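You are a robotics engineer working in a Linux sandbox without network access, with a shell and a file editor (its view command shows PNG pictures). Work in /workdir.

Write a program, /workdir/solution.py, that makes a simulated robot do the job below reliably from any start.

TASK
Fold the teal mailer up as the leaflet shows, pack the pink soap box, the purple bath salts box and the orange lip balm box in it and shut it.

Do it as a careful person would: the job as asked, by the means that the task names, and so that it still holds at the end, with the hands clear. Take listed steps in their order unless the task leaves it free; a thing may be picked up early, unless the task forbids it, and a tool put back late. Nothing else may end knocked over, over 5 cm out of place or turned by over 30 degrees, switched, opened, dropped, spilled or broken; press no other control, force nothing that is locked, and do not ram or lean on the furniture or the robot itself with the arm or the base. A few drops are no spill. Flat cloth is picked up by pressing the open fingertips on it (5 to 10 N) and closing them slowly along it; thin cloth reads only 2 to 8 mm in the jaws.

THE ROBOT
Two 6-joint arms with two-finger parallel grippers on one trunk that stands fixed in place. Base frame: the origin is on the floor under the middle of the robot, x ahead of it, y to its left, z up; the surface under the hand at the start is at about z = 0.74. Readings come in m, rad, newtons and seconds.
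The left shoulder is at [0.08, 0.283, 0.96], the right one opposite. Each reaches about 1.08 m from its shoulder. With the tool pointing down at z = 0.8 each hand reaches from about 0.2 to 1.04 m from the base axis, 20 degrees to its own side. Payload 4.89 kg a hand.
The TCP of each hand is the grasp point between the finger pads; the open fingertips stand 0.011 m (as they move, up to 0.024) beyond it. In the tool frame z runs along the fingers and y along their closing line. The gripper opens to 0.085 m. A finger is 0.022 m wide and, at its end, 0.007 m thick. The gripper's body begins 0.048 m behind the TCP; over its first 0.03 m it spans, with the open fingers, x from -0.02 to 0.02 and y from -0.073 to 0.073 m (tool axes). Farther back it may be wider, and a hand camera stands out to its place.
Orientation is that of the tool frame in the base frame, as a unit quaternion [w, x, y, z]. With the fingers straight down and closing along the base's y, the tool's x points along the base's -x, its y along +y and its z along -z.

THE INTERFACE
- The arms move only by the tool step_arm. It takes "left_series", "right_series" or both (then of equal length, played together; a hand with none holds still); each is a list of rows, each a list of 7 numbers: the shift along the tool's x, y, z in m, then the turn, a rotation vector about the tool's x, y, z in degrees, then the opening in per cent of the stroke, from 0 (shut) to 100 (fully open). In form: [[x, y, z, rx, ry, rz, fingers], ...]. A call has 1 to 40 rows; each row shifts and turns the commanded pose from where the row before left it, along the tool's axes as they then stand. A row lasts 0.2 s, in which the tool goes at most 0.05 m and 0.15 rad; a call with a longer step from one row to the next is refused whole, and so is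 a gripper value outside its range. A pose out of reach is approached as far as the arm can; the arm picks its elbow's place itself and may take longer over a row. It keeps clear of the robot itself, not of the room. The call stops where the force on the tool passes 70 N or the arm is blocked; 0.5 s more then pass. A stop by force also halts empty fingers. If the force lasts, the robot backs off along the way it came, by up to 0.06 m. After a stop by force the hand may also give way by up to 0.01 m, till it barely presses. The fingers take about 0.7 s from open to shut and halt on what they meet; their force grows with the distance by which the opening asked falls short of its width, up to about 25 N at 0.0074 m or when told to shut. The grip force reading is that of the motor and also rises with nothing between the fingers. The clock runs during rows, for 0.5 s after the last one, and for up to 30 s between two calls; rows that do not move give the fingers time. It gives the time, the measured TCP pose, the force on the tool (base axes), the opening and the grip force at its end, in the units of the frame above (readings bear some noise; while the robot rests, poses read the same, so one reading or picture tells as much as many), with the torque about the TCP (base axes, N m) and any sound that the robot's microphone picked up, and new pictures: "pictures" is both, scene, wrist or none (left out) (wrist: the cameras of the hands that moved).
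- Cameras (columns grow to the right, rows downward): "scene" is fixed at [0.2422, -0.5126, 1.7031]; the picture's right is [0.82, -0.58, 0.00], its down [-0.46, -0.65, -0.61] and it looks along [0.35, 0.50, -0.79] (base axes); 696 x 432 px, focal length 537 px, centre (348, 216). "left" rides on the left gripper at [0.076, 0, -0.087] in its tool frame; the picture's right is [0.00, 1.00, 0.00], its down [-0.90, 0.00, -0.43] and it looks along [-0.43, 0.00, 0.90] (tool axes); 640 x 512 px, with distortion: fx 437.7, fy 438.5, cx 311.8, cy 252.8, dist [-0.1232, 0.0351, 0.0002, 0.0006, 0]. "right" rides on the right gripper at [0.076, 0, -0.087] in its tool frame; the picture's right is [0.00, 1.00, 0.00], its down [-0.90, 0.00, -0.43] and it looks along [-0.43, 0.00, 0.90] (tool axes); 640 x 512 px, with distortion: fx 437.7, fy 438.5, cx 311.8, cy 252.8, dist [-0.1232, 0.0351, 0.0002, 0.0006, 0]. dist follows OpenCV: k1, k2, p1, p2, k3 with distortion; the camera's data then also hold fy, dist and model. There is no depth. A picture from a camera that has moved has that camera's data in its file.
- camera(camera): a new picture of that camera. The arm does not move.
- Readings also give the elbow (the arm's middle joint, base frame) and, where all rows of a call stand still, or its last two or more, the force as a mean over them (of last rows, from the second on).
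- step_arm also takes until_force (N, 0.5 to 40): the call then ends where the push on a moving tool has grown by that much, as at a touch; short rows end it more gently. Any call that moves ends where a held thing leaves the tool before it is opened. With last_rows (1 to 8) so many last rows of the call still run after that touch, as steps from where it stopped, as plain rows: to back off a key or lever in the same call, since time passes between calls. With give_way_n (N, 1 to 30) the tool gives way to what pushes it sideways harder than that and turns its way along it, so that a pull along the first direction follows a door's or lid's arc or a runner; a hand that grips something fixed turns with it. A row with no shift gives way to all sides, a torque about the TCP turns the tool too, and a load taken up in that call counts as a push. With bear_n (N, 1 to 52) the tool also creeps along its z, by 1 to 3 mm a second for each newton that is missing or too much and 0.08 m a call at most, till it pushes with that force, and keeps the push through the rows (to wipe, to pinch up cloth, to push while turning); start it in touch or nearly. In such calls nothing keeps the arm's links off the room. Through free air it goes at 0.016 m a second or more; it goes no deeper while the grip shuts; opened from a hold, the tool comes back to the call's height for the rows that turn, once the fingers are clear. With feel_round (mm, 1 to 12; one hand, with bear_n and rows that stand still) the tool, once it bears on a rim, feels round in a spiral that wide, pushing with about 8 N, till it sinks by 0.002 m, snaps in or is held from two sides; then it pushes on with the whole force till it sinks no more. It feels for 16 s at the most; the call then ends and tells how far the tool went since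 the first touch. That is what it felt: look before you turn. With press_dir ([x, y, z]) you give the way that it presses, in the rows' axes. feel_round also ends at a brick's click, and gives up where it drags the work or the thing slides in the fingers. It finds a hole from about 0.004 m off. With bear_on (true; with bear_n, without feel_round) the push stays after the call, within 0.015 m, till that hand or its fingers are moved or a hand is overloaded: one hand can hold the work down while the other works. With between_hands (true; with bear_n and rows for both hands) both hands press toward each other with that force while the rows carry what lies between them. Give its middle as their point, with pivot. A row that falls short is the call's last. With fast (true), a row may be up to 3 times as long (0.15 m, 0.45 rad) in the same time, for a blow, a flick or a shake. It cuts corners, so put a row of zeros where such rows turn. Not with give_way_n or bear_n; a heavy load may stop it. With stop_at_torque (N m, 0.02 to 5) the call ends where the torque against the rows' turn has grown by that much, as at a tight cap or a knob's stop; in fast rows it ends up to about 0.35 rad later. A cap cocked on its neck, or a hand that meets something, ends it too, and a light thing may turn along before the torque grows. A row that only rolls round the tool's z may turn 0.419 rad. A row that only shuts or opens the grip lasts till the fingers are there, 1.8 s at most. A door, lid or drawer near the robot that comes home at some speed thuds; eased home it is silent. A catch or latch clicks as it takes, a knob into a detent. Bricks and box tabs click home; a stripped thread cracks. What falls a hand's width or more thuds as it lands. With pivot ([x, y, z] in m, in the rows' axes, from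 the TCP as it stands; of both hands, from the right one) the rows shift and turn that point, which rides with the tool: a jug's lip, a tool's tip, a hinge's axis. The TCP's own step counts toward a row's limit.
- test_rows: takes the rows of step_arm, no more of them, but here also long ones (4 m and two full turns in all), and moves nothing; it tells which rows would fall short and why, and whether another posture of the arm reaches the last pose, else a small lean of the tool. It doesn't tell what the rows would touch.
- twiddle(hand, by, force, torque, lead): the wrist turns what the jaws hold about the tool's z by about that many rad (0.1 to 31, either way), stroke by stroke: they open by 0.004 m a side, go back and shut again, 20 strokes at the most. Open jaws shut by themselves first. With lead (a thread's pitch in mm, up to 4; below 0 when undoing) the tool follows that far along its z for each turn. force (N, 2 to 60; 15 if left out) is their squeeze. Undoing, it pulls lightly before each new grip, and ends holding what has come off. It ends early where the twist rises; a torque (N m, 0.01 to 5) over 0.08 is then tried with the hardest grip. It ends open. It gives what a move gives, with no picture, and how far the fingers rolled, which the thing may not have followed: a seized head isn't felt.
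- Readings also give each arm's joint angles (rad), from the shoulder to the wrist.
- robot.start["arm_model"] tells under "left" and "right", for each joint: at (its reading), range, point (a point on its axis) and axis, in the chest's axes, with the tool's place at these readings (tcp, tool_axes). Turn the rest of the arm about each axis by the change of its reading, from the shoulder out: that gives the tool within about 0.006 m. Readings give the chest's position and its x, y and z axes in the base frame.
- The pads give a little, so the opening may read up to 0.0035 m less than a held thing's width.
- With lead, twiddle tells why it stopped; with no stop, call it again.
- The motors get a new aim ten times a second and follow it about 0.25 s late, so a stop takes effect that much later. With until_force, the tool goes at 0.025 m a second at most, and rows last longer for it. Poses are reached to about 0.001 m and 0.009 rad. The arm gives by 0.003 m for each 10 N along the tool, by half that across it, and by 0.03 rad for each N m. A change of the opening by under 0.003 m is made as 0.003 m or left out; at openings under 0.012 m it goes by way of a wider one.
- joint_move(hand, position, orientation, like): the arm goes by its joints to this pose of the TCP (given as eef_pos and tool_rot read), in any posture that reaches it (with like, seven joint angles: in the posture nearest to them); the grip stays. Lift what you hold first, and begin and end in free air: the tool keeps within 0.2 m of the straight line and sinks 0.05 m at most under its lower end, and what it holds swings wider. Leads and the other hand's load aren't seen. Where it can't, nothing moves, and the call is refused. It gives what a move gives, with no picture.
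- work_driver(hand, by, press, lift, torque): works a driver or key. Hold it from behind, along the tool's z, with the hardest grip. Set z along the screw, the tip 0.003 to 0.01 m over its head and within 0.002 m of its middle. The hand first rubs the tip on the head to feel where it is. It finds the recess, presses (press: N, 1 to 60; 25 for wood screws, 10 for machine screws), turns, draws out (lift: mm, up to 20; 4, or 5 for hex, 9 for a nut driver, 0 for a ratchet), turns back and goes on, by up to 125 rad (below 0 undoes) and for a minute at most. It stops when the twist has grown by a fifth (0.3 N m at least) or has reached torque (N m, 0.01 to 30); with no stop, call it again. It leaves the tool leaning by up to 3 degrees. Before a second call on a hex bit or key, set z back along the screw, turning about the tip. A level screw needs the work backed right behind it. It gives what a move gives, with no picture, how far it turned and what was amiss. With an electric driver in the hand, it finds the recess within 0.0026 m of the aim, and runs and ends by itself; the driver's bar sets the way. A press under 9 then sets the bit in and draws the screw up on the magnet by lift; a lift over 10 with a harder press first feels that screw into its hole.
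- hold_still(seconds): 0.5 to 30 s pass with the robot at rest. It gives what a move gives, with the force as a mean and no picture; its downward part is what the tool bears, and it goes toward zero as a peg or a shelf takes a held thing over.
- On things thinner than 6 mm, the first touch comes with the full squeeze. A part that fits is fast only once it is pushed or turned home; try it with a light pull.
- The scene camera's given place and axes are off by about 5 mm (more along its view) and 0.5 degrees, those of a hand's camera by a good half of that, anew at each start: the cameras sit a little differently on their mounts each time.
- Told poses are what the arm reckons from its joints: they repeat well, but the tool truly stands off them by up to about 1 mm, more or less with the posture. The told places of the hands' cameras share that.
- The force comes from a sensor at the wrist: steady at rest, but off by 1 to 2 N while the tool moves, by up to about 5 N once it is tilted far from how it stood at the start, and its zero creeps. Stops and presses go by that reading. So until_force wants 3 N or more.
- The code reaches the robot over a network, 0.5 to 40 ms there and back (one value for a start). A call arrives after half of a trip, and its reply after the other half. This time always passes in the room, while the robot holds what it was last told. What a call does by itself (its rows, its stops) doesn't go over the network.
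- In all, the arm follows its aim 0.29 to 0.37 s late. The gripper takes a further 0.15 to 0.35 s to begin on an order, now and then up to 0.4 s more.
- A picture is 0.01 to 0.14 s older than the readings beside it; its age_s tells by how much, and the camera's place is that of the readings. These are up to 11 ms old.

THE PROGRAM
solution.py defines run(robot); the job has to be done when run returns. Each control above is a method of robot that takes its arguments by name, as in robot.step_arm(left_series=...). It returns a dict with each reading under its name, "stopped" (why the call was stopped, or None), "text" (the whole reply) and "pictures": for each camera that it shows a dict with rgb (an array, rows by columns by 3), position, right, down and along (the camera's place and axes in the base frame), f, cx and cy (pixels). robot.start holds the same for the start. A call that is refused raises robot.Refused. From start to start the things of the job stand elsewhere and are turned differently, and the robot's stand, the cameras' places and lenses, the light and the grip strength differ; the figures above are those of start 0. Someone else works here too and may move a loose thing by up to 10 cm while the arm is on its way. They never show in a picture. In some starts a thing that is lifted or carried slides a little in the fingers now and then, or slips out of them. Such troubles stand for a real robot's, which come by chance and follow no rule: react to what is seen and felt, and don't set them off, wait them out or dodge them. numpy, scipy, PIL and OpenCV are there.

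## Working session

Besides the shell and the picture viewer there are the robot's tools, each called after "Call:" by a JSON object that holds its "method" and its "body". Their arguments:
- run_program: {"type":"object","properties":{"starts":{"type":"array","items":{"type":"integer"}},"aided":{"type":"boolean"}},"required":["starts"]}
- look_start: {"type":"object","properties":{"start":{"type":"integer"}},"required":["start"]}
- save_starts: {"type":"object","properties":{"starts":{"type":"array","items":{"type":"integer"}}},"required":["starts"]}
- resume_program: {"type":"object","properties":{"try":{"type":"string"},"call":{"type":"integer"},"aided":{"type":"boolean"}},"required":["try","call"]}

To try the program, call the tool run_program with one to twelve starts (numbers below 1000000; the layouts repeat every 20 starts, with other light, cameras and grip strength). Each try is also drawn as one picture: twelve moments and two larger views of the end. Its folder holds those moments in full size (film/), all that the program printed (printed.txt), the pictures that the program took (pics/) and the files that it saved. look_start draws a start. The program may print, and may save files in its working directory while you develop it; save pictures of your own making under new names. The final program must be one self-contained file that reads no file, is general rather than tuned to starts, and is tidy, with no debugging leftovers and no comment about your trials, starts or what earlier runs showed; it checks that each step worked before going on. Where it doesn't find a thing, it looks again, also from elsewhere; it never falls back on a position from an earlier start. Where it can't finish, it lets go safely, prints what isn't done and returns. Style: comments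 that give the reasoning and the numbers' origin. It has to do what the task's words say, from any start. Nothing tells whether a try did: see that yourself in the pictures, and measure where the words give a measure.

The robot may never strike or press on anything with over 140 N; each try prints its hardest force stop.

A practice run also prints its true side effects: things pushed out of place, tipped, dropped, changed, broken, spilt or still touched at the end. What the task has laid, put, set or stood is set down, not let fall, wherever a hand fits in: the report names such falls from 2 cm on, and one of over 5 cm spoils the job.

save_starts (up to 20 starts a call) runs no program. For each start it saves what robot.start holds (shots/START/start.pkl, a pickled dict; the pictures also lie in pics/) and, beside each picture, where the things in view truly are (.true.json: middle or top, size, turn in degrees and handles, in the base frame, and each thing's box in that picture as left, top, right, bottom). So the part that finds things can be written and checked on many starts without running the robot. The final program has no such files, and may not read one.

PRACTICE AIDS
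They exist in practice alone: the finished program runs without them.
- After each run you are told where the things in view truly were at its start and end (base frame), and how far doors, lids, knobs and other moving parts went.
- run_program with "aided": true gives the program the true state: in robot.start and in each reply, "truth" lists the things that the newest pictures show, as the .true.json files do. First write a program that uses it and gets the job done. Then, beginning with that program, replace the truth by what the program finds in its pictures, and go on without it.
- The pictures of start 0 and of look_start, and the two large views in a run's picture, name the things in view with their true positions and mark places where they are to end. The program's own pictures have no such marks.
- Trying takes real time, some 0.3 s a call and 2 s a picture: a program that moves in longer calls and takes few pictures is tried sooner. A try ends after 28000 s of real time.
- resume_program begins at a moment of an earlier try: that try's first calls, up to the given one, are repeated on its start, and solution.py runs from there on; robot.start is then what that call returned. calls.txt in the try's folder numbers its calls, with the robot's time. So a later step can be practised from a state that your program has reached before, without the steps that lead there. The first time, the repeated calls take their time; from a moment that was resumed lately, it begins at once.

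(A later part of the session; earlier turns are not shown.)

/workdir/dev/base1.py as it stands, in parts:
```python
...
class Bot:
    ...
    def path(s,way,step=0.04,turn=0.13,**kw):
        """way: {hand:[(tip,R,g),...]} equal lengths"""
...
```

View /workdir/view/room.png

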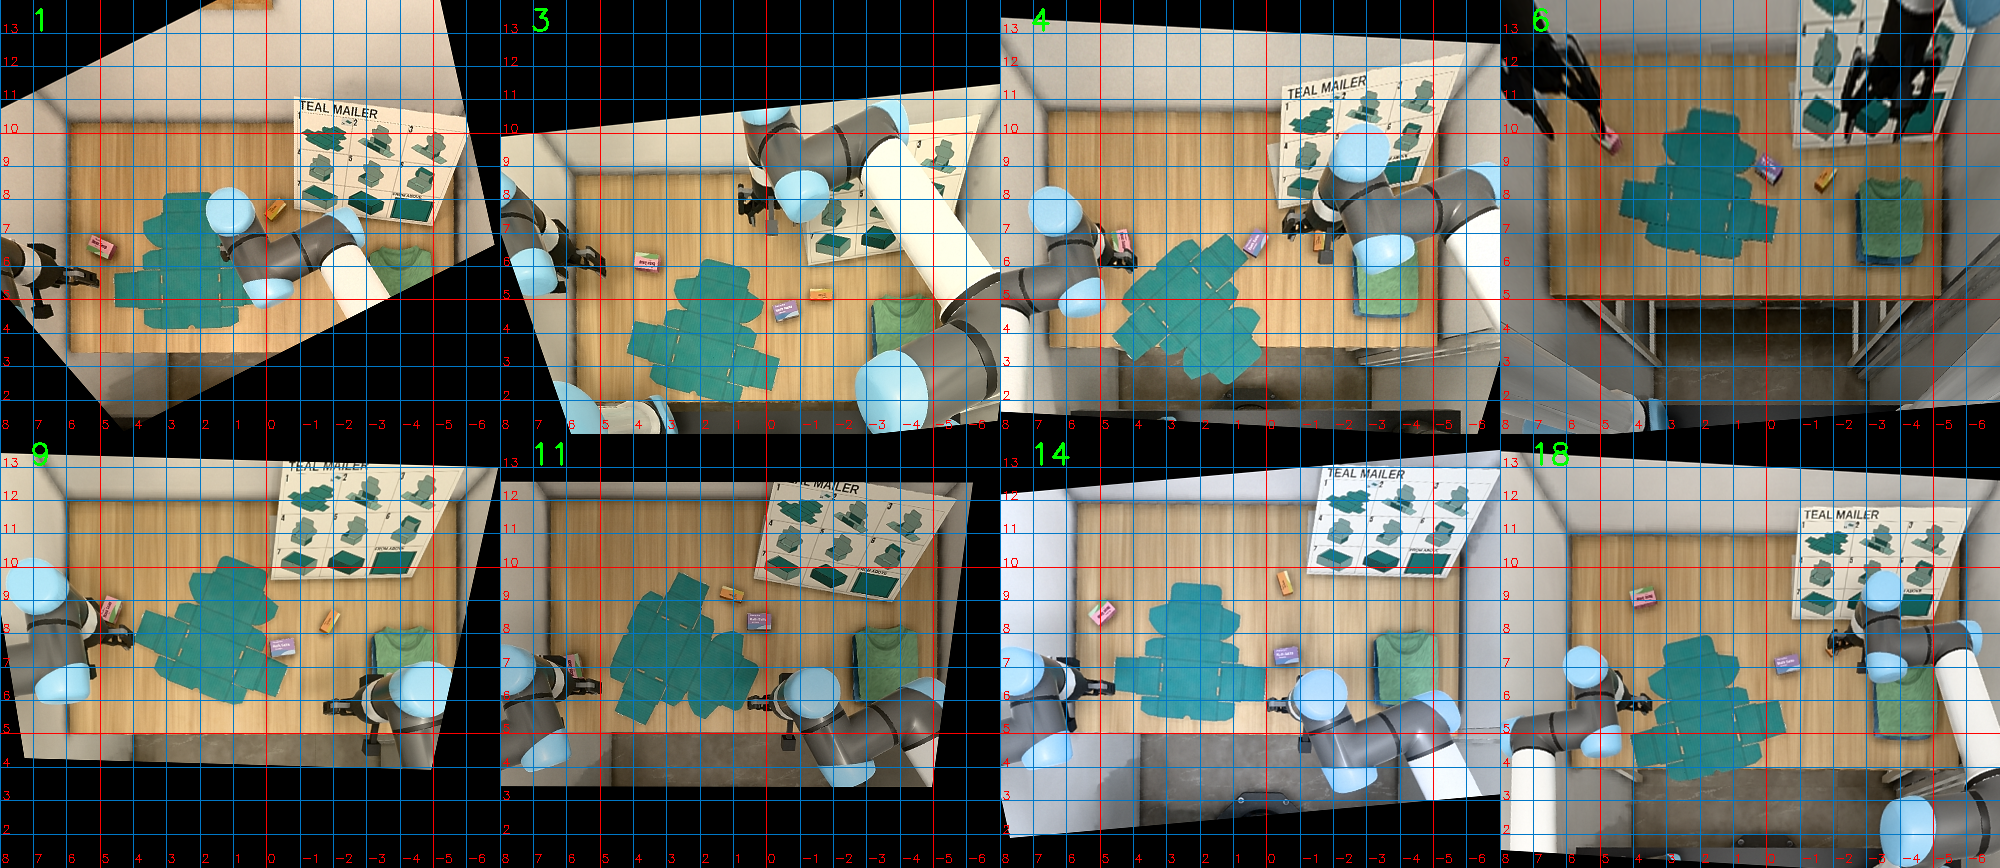

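```bash
cd /workdir
python3 -c "
import json, numpy as np
acc={}
for i in range(20):
    T={}
    for c in ['scene','left','right']:
        for t in json.load(open(f'shots/{i}/pics/000_{c}.true.json'))['things']: T[t['name']]=t
    m=T['teal mailer']; O=np.array(m['centre'][:2])
    # yaw from far parts
    a=np.radians(m['yaw']); U=np.array([np.cos(a),np.sin(a)]); V=np.array([-U[1],U[0]])
    for n,t in T.items():
        if 'pivot' in t:
            d=np.array(t['pivot'][:2])-O; acc.setdefault(n,[]).append([d@U*1000,d@V*1000])
for n,v in sorted(acc.items()): print(n,len(v),np.mean(v,0).round(1))
"
cat > dev/model.py <<'EOF'
"""Offline geometry: mailer panels, gripper boxes, arm capsules (mm in the mailer frame unless said)."""
import numpy as np, cv2, pickle
from scipy.spatial.transform import Rotation as Rot
def rot(ax,deg): ax=np.asarray(ax,float); return Rot.from_rotvec(ax/np.linalg.norm(ax)*np.radians(deg)).as_matrix()
def rect(a,b,c,d): return [(a,c),(b,c),(b,d),(a,d)]
PAN={'base':(None,None,None,rect(-93,93,-56.5,56.5)),
 'F':('base',(0,-56.5),(-1,0,0),rect(-91,91,-121.5,-56.5)),'B':('base',(0,56.5),(1,0,0),rect(-91,91,56.5,121.5)),
 'lid':('B',(0,121.5),(1,0,0),rect(-83,83,121.5,231)),
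 'tuck':('lid',(0,231),(1,0,0),[(-77.5,231),(77.5,231),(77.5,268),(71,283.5),(56,290),(-56,290),(-71,283.5),(-77.5,268)])}
for n,s in(('L',-1),('R',1)):
    m=lambda P:[(s*a,b) for a,b in P]; ax=(0,-s,0)
    PAN[n+'o']=('base',(s*93,0),ax,m(rect(93,158.3,-58,58)))
    PAN[n+'t']=(n+'o',(s*158.3,0),ax,m(rect(158.3,165.3,-54,54)))
    PAN[n+'i']=(n+'t',(s*165.3,0),ax,m([(165.3,-54),(228.7,-51),(228.7,51),(165.3,54)]))
    ear=[(90,60),(139,60),(142.5,64),(142.5,103.7),(117,118),(90,119.5)]
    PAN[n+'Be']=('B',(s*90,0),ax,m(ear)); PAN[n+'Fe']=('F',(s*90,0),ax,m([(a,-b) for a,b in ear]))
    PAN[n+'w']=('lid',(s*82,0),ax,m([(82,124),(92,125.5),(102,130),(112,138),(124,151),(138,171),(138,204.6),(82,224.5)]))
def panel_frames(A):
    T={'base':(np.eye(3),np.zeros(3))}
    for n,(par,h,ax,_) in PAN.items():
        if par:
            R=rot(ax,A.get(n,0)); h=np.array([h[0],h[1],1.5]); Rp,tp=T[par]; T[n]=(Rp@R,Rp@(h-R@h)+tp)
    return T
PTS={}
for n,v in PAN.items():
    P=np.array(v[3],float); pts=[]
    for a,b in zip(P,np.roll(P,-1,0)):
        k=int(np.linalg.norm(b-a)/2.5)+1; pts+=[a+(b-a)*i/k for i in range(k)]
    for x in np.arange(P[:,0].min(),P[:,0].max(),5):
        for y in np.arange(P[:,1].min(),P[:,1].max(),5):
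            if cv2.pointPolygonTest(P.astype('f4'),(float(x),float(y)),False)>0: pts.append(np.array([x,y]))
    PTS[n]=np.c_[np.array(pts),np.full(len(pts),1.5)]
def tipz(w): return 11+np.sqrt(57.3**2-(w/2-5.4)**2)-43.7
def grip_boxes(w):
    """(name, centre, axes, half) in the tool frame with origin at the closed tip (24.2 mm past the TCP)."""
    B=[]; t=tipz(w)-24.2; I=np.eye(3)
    def seg(name,a,b,hx,r):
        a=np.array([0,*a]);b=np.array([0,*b]);d=(b-a)/np.linalg.norm(b-a)
        B.append((name,(a+b)/2,np.column_stack([[1,0,0],np.cross(d,[1,0,0]),d]),np.array([hx,r,np.linalg.norm(b-a)/2+r*0.6])))
    for s,nm in((1,'+'),(-1,'-')):
        y=w/2
        B.append(('pad'+nm,np.array([0,s*(y+3),t-18.7]),I,np.array([11,3,18.7])))
        B.append(('fol'+nm,np.array([0,s*(y+9),t-26]),I,np.array([7,4,20])))
        seg('fol2'+nm,(s*(y+8),t-43),(s*(y+26),t-50),9,6.5)
        ang=np.arcsin((y-5.4)/57.3); k=(np.radians(40.3)-ang)
        ky,kz=30.6+31.5*np.cos(k)+4.1*np.sin(k),-108+31.5*np.sin(k)-4.1*np.cos(k)
        seg('coup'+nm,(s*(y+26),t-50),(s*ky,kz),14,6.5)
        seg('drv'+nm,(s*30.6,-108),(s*ky,kz),8,7)
        seg('link'+nm,(s*(y+7.5),t-44),(s*12.7,-101.5),19.5,6)
    B.append(('palm',np.array([0,0,-95]),I,np.array([15,32,25])))
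    for a in (0,30,60): B.append(('body',np.array([0,0,-200]),rot([0,0,1],a),np.array([38,10.2,82]))); B.append(('body',np.array([0,0,-200]),rot([0,0,1],a+90),np.array([38,10.2,82])))
    B.append(('conn',np.array([-42,0,-122]),I,np.array([13,17,21])))
    B.append(('cam',np.array([83,0,-121]),rot([0,1,0],-25),np.array([13,17,13])))
    B.append(('camarm',np.array([55,0,-134]),rot([0,1,0],-25),np.array([22,6,4])))
    return B
def dist_boxes(P,p,R,w):
    Q=(P-p)@R; out={}
    for n,c,A,h in grip_boxes(w):
        q=np.abs((Q-c)@A)-h; d=np.linalg.norm(np.maximum(q,0),axis=1)+np.minimum(q.max(1),0)
        out[n]=np.minimum(out.get(n,1e9),d)
    return out
def grip_points(p,R,w):
    g=np.array([[a,b,c] for a in(-1,0,1) for b in(-1,0,1) for c in(-1,-.5,0,.5,1)])
    return np.vstack([(c+(g*h)@A.T)@R.T+p for n,c,A,h in grip_boxes(w)])
def clearance(A,p,R,w,lim=8):
    T=panel_frames(A); res=[]
    names=list(PAN); P=np.vstack([PTS[n]@T[n][0].T+T[n][1] for n in names]); idx=np.cumsum([0]+[len(PTS[n]) for n in names])
    for part,d in dist_boxes(P,p,R,w).items():
        for i,n in enumerate(names):
            m=d[idx[i]:idx[i+1]].min()-1.5
            if m<lim: res.append((round(float(m),1),part,n))
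    z=grip_points(p,R,w)[:,2].min()
    if z<lim: res.append((round(float(z),1),'any','table'))
    return sorted(res)
def hands_gap(a,b):
    return min(d.min() for d in dist_boxes(grip_points(*a),*b).values())
def render(A,hands,view=(-35,25),size=420,scale=1.0,centre=(0,20,80)):
    C=rot([1,0,0],view[1]-90)@rot([0,0,1],view[0]); im=np.full((size,size,3),235,'u1'); zb=np.full((size,size),-1e9)
    def face(P,col):
        Q=(np.asarray(P)-centre)@C.T; n=np.cross(Q[1]-Q[0],Q[2]-Q[0]); 
        if np.linalg.norm(n)<1e-9: return
        n/=np.linalg.norm(n); xy=np.c_[size/2+Q[:,0]*scale,size/2-Q[:,1]*scale]
        if abs(n[2])<0.02: cv2.polylines(im,[xy.round().astype('i4')],True,(0,0,0)); return
        m=np.zeros((size,size),'u1'); cv2.fillPoly(m,[xy.round().astype('i4')],1); cv2.polylines(m,[xy.round().astype('i4')],True,2)
        yy,xx=np.nonzero(m); z=Q[0,2]-(n[0]*((xx-size/2)/scale-Q[0,0])+n[1]*((size/2-yy)/scale-Q[0,1]))/n[2]; z=np.clip(z,Q[:,2].min(),Q[:,2].max())
        ok=z>zb[yy,xx]; yy,xx=yy[ok],xx[ok]; zb[yy,xx]=z[ok]; im[yy,xx]=(np.array(col)*(0.55+0.45*abs(n[2])))[None]*np.where(m[yy,xx]==2,0.4,1)[:,None]
    T=panel_frames(A)
    for n,v in PAN.items(): face(np.c_[np.array(v[3]),np.full(len(v[3]),1.5)]@T[n][0].T+T[n][1],(190,190,40))
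    for (p,R,w),col in zip(hands,((90,90,230),(90,170,230))):
        for n,c,Ax,h in grip_boxes(w):
            for k in range(3):
                for s in(-1,1):
                    q=np.zeros((4,3)); q[:,k]=s; q[:,(k+1)%3]=[-1,1,1,-1]; q[:,(k+2)%3]=[-1,-1,1,1]
                    face((c+(q*h)@Ax.T)@R.T+p,col)
    return im
# ---- arm (metres, base frame)
AM=pickle.load(open('/workdir/shots/0/start.pkl','rb'))['arm_model']
def arm_fk(h,q):
    m=AM[h]; R=np.eye(3); t=np.zeros(3); pts=[]; axs=[]
    for i in (0,1,3,4,5,6):
        p=np.array(m['point'][i]); ax=np.array(m['axis'][i]); ax/=np.linalg.norm(ax)
        pts.append(R@p+t); axs.append(R@ax)
        Ri=Rot.from_rotvec(ax*(q[i]-m['at'][i])).as_matrix(); t=R@(p-Ri@p)+t; R=R@Ri
    o=np.array([0,0,0.96]); return np.array(pts)+o,np.array(axs),R@np.array(m['tcp'])+t+o,R@np.array(m['tool_axes']).T
def arm_ik(h,p,R,q0=None):
    q=np.array(AM[h]['at'] if q0 is None else q0,float); J=[0,1,3,4,5,6]
    for it in range(100):
        pts,axs,tcp,Rt=arm_fk(h,q); e=np.r_[p-tcp,0.3*Rot.from_matrix(R@Rt.T).as_rotvec()]
        if np.linalg.norm(e)<1e-4: break
        Jm=np.r_[np.cross(axs,tcp-pts).T,0.3*axs.T]; dq=Jm.T@np.linalg.solve(Jm@Jm.T+1e-4*np.eye(6),e); q[J]+=dq*min(1,0.2/np.abs(dq).max())
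    return q,np.linalg.norm(e)
def arm_caps(h,q):
    pts,axs,tcp,R=arm_fk(h,q); w2=pts[5]-R[:,2]*0.1
    return [(pts[1],pts[2]+axs[2]*np.dot(pts[1]-pts[2],axs[2]),0.06),(pts[2],pts[3],0.045),(pts[3]-(pts[4]-pts[3])*0.25,pts[4],0.045),(pts[4]-(w2-pts[4])*0.25,w2,0.045),(w2-R[:,2]*0.02,tcp-R[:,2]*0.09,0.043)]
def cap_pts(caps): return [(a+(b-a)*t,r) for a,b,r in caps for t in np.linspace(0,1,7)]
def arms_gap(qa,qb):
    A=cap_pts(arm_caps('left',qa));B=cap_pts(arm_caps('right',qb))
    return min(np.linalg.norm(a-b)-r-s for a,r in A for b,s in B)
EOF
python3 -c "
import sys; sys.path.insert(0,'dev')
from model import *
A=dict(F=88,B=88,LFe=90,LBe=90,RFe=45,Lo=90,Lt=60,Li=60,Ro=30)
D=np.diag([-1.,1,-1])
cv2.imwrite('view/m.png',np.hstack([render(A,[(np.array([0,0,5.]),D,0)],(-35,25)),render(A,[(np.array([0,0,5.]),D,85)],(-90,0)),render(A,[(np.array([0,0,5.]),D,0)],(0,0))]))
print(clearance(A,np.array([0,0,5.]),D,0))
q=AM['left']['at']; print(arm_fk('left',q)[0].round(3))
q,e=arm_ik('left',np.array([0.5752,0.2,0.8723]),Rot.from_quat([0.001,0.993,-0.003,-0.121]).as_matrix()); print(q.round(3),e)
"
```

```text
teal mailer back wall 13 [-0.  56.4]
teal mailer front wall 14 [  0.1 -56.5]
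teal mailer left back ear 17 [-89.8  89.9]
teal mailer left front ear 16 [-90.  -89.8]
teal mailer left inner wall 16 [-165.3    0.2]
teal mailer left lid wing 13 [-81.7 174.9]
teal mailer left outer wall 18 [-93.3  -0. ]
teal mailer left wall top 18 [-158.3    0. ]
teal mailer lid 8 [ -0.  121.6]
teal mailer right back ear 11 [90.1 89.5]
teal mailer right front ear 10 [ 89.6 -89.6]
teal mailer right inner wall 17 [ 1.651e+02 -1.000e-01]
teal mailer right lid wing 8 [ 82.2 174.8]
teal mailer right outer wall 11 [93.4 -0.1]
teal mailer right wall top 14 [158.4  -0.2]
teal mailer tuck flap 4 [ -0.  231.1]
[(-3.6, 'coup+', 'lid'), (-3.4, 'drv+', 'lid'), (1.9, 'pad+', 'base'), (1.9, 'pad-', 'base'), (4.9, 'any', 'table'), (7.9, 'fol+', 'base'), (7.9, 'fol-', 'base')]
[[0.06  0.42  0.96 ]
 [0.08  0.283 0.96 ]
 [0.029 0.408 1.384]
 [0.398 0.462 1.261]
 [0.416 0.336 1.261]
 [0.515 0.351 1.161]]
[0.144 0.424 0.    1.732 1.916 1.531 0.137] 7.273897309386103e-06
```

View /workdir/view/m.png

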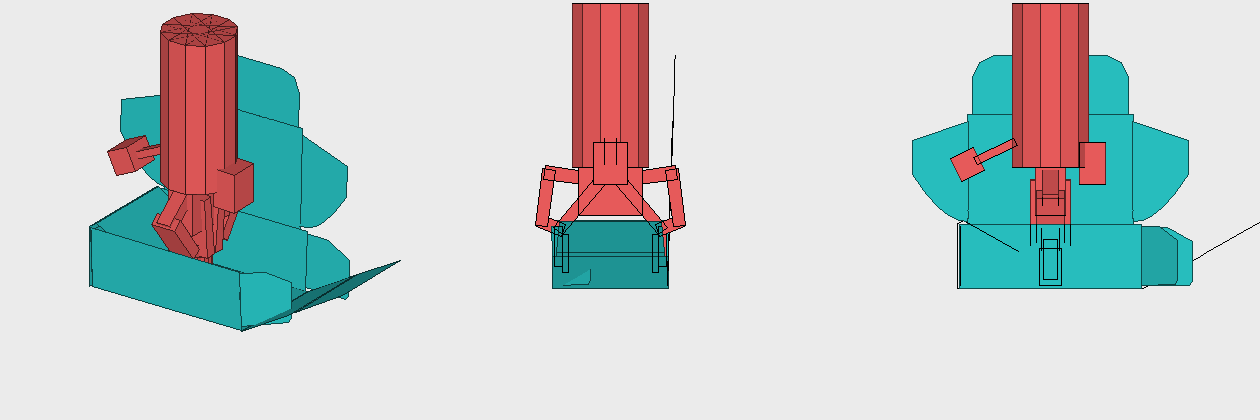

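```bash
cd /workdir; ls; cat dev/base1.py
```

```text
dev
pics
runs
shots
solution.py
start0
view
import numpy as np, cv2, pickle, time
from scipy.spatial.transform import Rotation as Rot
np.set_printoptions(precision=4,suppress=True,linewidth=200)
def quat2R(q): return Rot.from_quat([q[1],q[2],q[3],q[0]]).as_matrix()
def unit(v): v=np.asarray(v,float); return v/np.linalg.norm(v)
def frame(z,y):
    z=unit(z); y=np.asarray(y,float); y=unit(y-z*(y@z)); return np.column_stack([np.cross(y,z),y,z])
def framex(z,x):
    z=unit(z); x=np.asarray(x,float); x=unit(x-z*(x@z)); return np.column_stack([x,np.cross(z,x),z])
def rot(ax,deg): return Rot.from_rotvec(unit(ax)*np.radians(deg)).as_matrix()
def sind(a): return np.sin(np.radians(a))
def cosd(a): return np.cos(np.radians(a))
DOWN=frame([0,0,-1],[0,1,0])
Z=np.array([0,0,1.])
TIP=0.0242
SH={'front wall':'F','back wall':'B','lid':'lid','tuck flap':'tuck','left outer wall':'Lo','left wall top':'Lt','left inner wall':'Li','right outer wall':'Ro','right wall top':'Rt','right inner wall':'Ri','left front ear':'LFe','right front ear':'RFe','left back ear':'LBe','right back ear':'RBe','left lid wing':'Lw','right lid wing':'Rw'}
LOG=open('log.txt','w')
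def log(*a): print(*a,file=LOG,flush=True)
class Bot:
    def __init__(s,robot):
        s.r=robot; s.last=robot.start; s.T={}; s.n=0
        s.g={h:min(100,robot.start[h+'_width']/0.085*100) for h in('left','right')}
        s.cmd={h:s.pose(h) for h in('left','right')}
        s.note(robot.start)
    def note(s,r):
        s.now={t['name']:t for t in r.get('truth',[])}
        s.T.update(s.now)
    def mailer(s):
        m=s.T['teal mailer']; a=np.radians(m['yaw']); s.O=np.array(m['centre'][:2]+[0.74])
        s.U=np.array([np.cos(a),np.sin(a),0]); s.V=np.array([-np.sin(a),np.cos(a),0]); s.M=np.column_stack([s.U,s.V,Z])
    def P(s,u,v,z): return s.O+s.M@np.array([u,v,z])/1000
    def loc(s,p): return s.M.T@(p-s.O)*1000
    def angles(s):
        m=s.now.get('teal mailer')
        return (f"M{m['centre']} y{m['yaw']:.0f} t{m['tilt']} " if m else '')+' '.join(f"{v}={s.now['teal mailer '+k]['now']:.0f}" for k,v in SH.items() if 'teal mailer '+k in s.now and abs(s.now['teal mailer '+k]['now'])>0.6)
    def pose(s,h): return np.array(s.last[h+'_eef_pos']),quat2R(s.last[h+'_tool_rot'])
    def tip(s,h,cmd=False):
        p,R=s.cmd[h] if cmd else s.pose(h); return p+R[:,2]*TIP
    def path(s,way,step=0.04,turn=0.13,**kw):
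        """way: {hand:[(tip,R,g),...]} equal lengths"""
        rows={h:[] for h in way}; poses={h:[] for h in way}
        cur={h:(s.cmd[h][0]+s.cmd[h][1][:,2]*TIP,s.cmd[h][1],s.g[h]) for h in way}
        for k in range(len(next(iter(way.values())))):
            n=1
            for h in way:
                p0,R0,_=cur[h]; p,R=way[h][k][:2]
                ang=np.linalg.norm(Rot.from_matrix(R0.T@R).as_rotvec())
                n=int(max(n,np.ceil((np.linalg.norm(p-p0))/step-1e-6),np.ceil(ang/turn-1e-6),np.ceil((np.linalg.norm(p-p0)+ang*TIP)/0.048)))
            for h in way:
                p0,R0,g=cur[h]; p,R=way[h][k][:2]
                if len(way[h][k])>2 and way[h][k][2] is not None: g=way[h][k][2]
                rv=Rot.from_matrix(R0.T@R).as_rotvec(); Rc=R0; pc=p0-R0[:,2]*TIP
                for i in range(1,n+1):
                    Rn=R0@Rot.from_rotvec(rv*i/n).as_matrix(); pn=p0+(p-p0)*i/n-Rn[:,2]*TIP
                    rows[h].append([float(x) for x in list(Rc.T@(pn-pc))+list(np.degrees(rv/n))+[g]]); poses[h].append((pn,Rn,g)); Rc,pc=Rn,pn
                cur[h]=(p,R,g)
        N=len(rows[h])
        for i in range(0,N,40):
            s.raw(**{h+'_series':rows[h][i:i+40] for h in way},**kw)
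            for h in way:
                pn,Rn,g=poses[h][min(i+40,N)-1]; s.cmd[h]=(pn,Rn); s.g[h]=g
            if s.last['stopped'] or 'bear_n' in kw:
                for h in way:
                    if 'until_force' in kw: s.cmd[h]=(s.pose(h)[0],s.cmd[h][1])
                    else: s.cmd[h]=s.pose(h)
                if s.last['stopped']:
                    if 'until_force' not in kw: log('STOP',s.last['stopped'])
                    break
        return s.last
    def go(s,h,p,R=None,g=None,**kw): return s.path({h:[(np.asarray(p,float),s.cmd[h][1] if R is None else R,g)]},**kw)
    def by(s,h,d,**kw): return s.go(h,s.tip(h,True)+np.asarray(d),**kw)
    def raw(s,**kw):
        s.last=s.r.step_arm(**kw); s.n+=1; s.note(s.last); return s.last
    def look(s,c):
        r=s.r.camera(camera=c); s.n+=1; s.note(r); return r['pictures'][c]
    def say(s,tag,h=None):
        r=s.last
        snd=[l for l in r['text'].split('\n') if 'sound' in l or 'heard' in l or 'short' in l]
        f=lambda v:'('+' '.join(f'{x:.1f}' for x in v)+')'
        hs=' '.join(f"{k[0].upper()}{f(s.loc(s.tip(k)))} F{f(s.M.T@r[k+'_force'])}"+(f" w{r[k+'_width']*1000:.1f}" if r[k+'_width']>0.0005 else '') for k in ([h] if h else ['left','right']))
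        log(f"[{s.n}] {tag}: {r['time_s']:.0f}s {hs} {'stop' if r['stopped'] else ''}| {s.angles()}",*snd)
```

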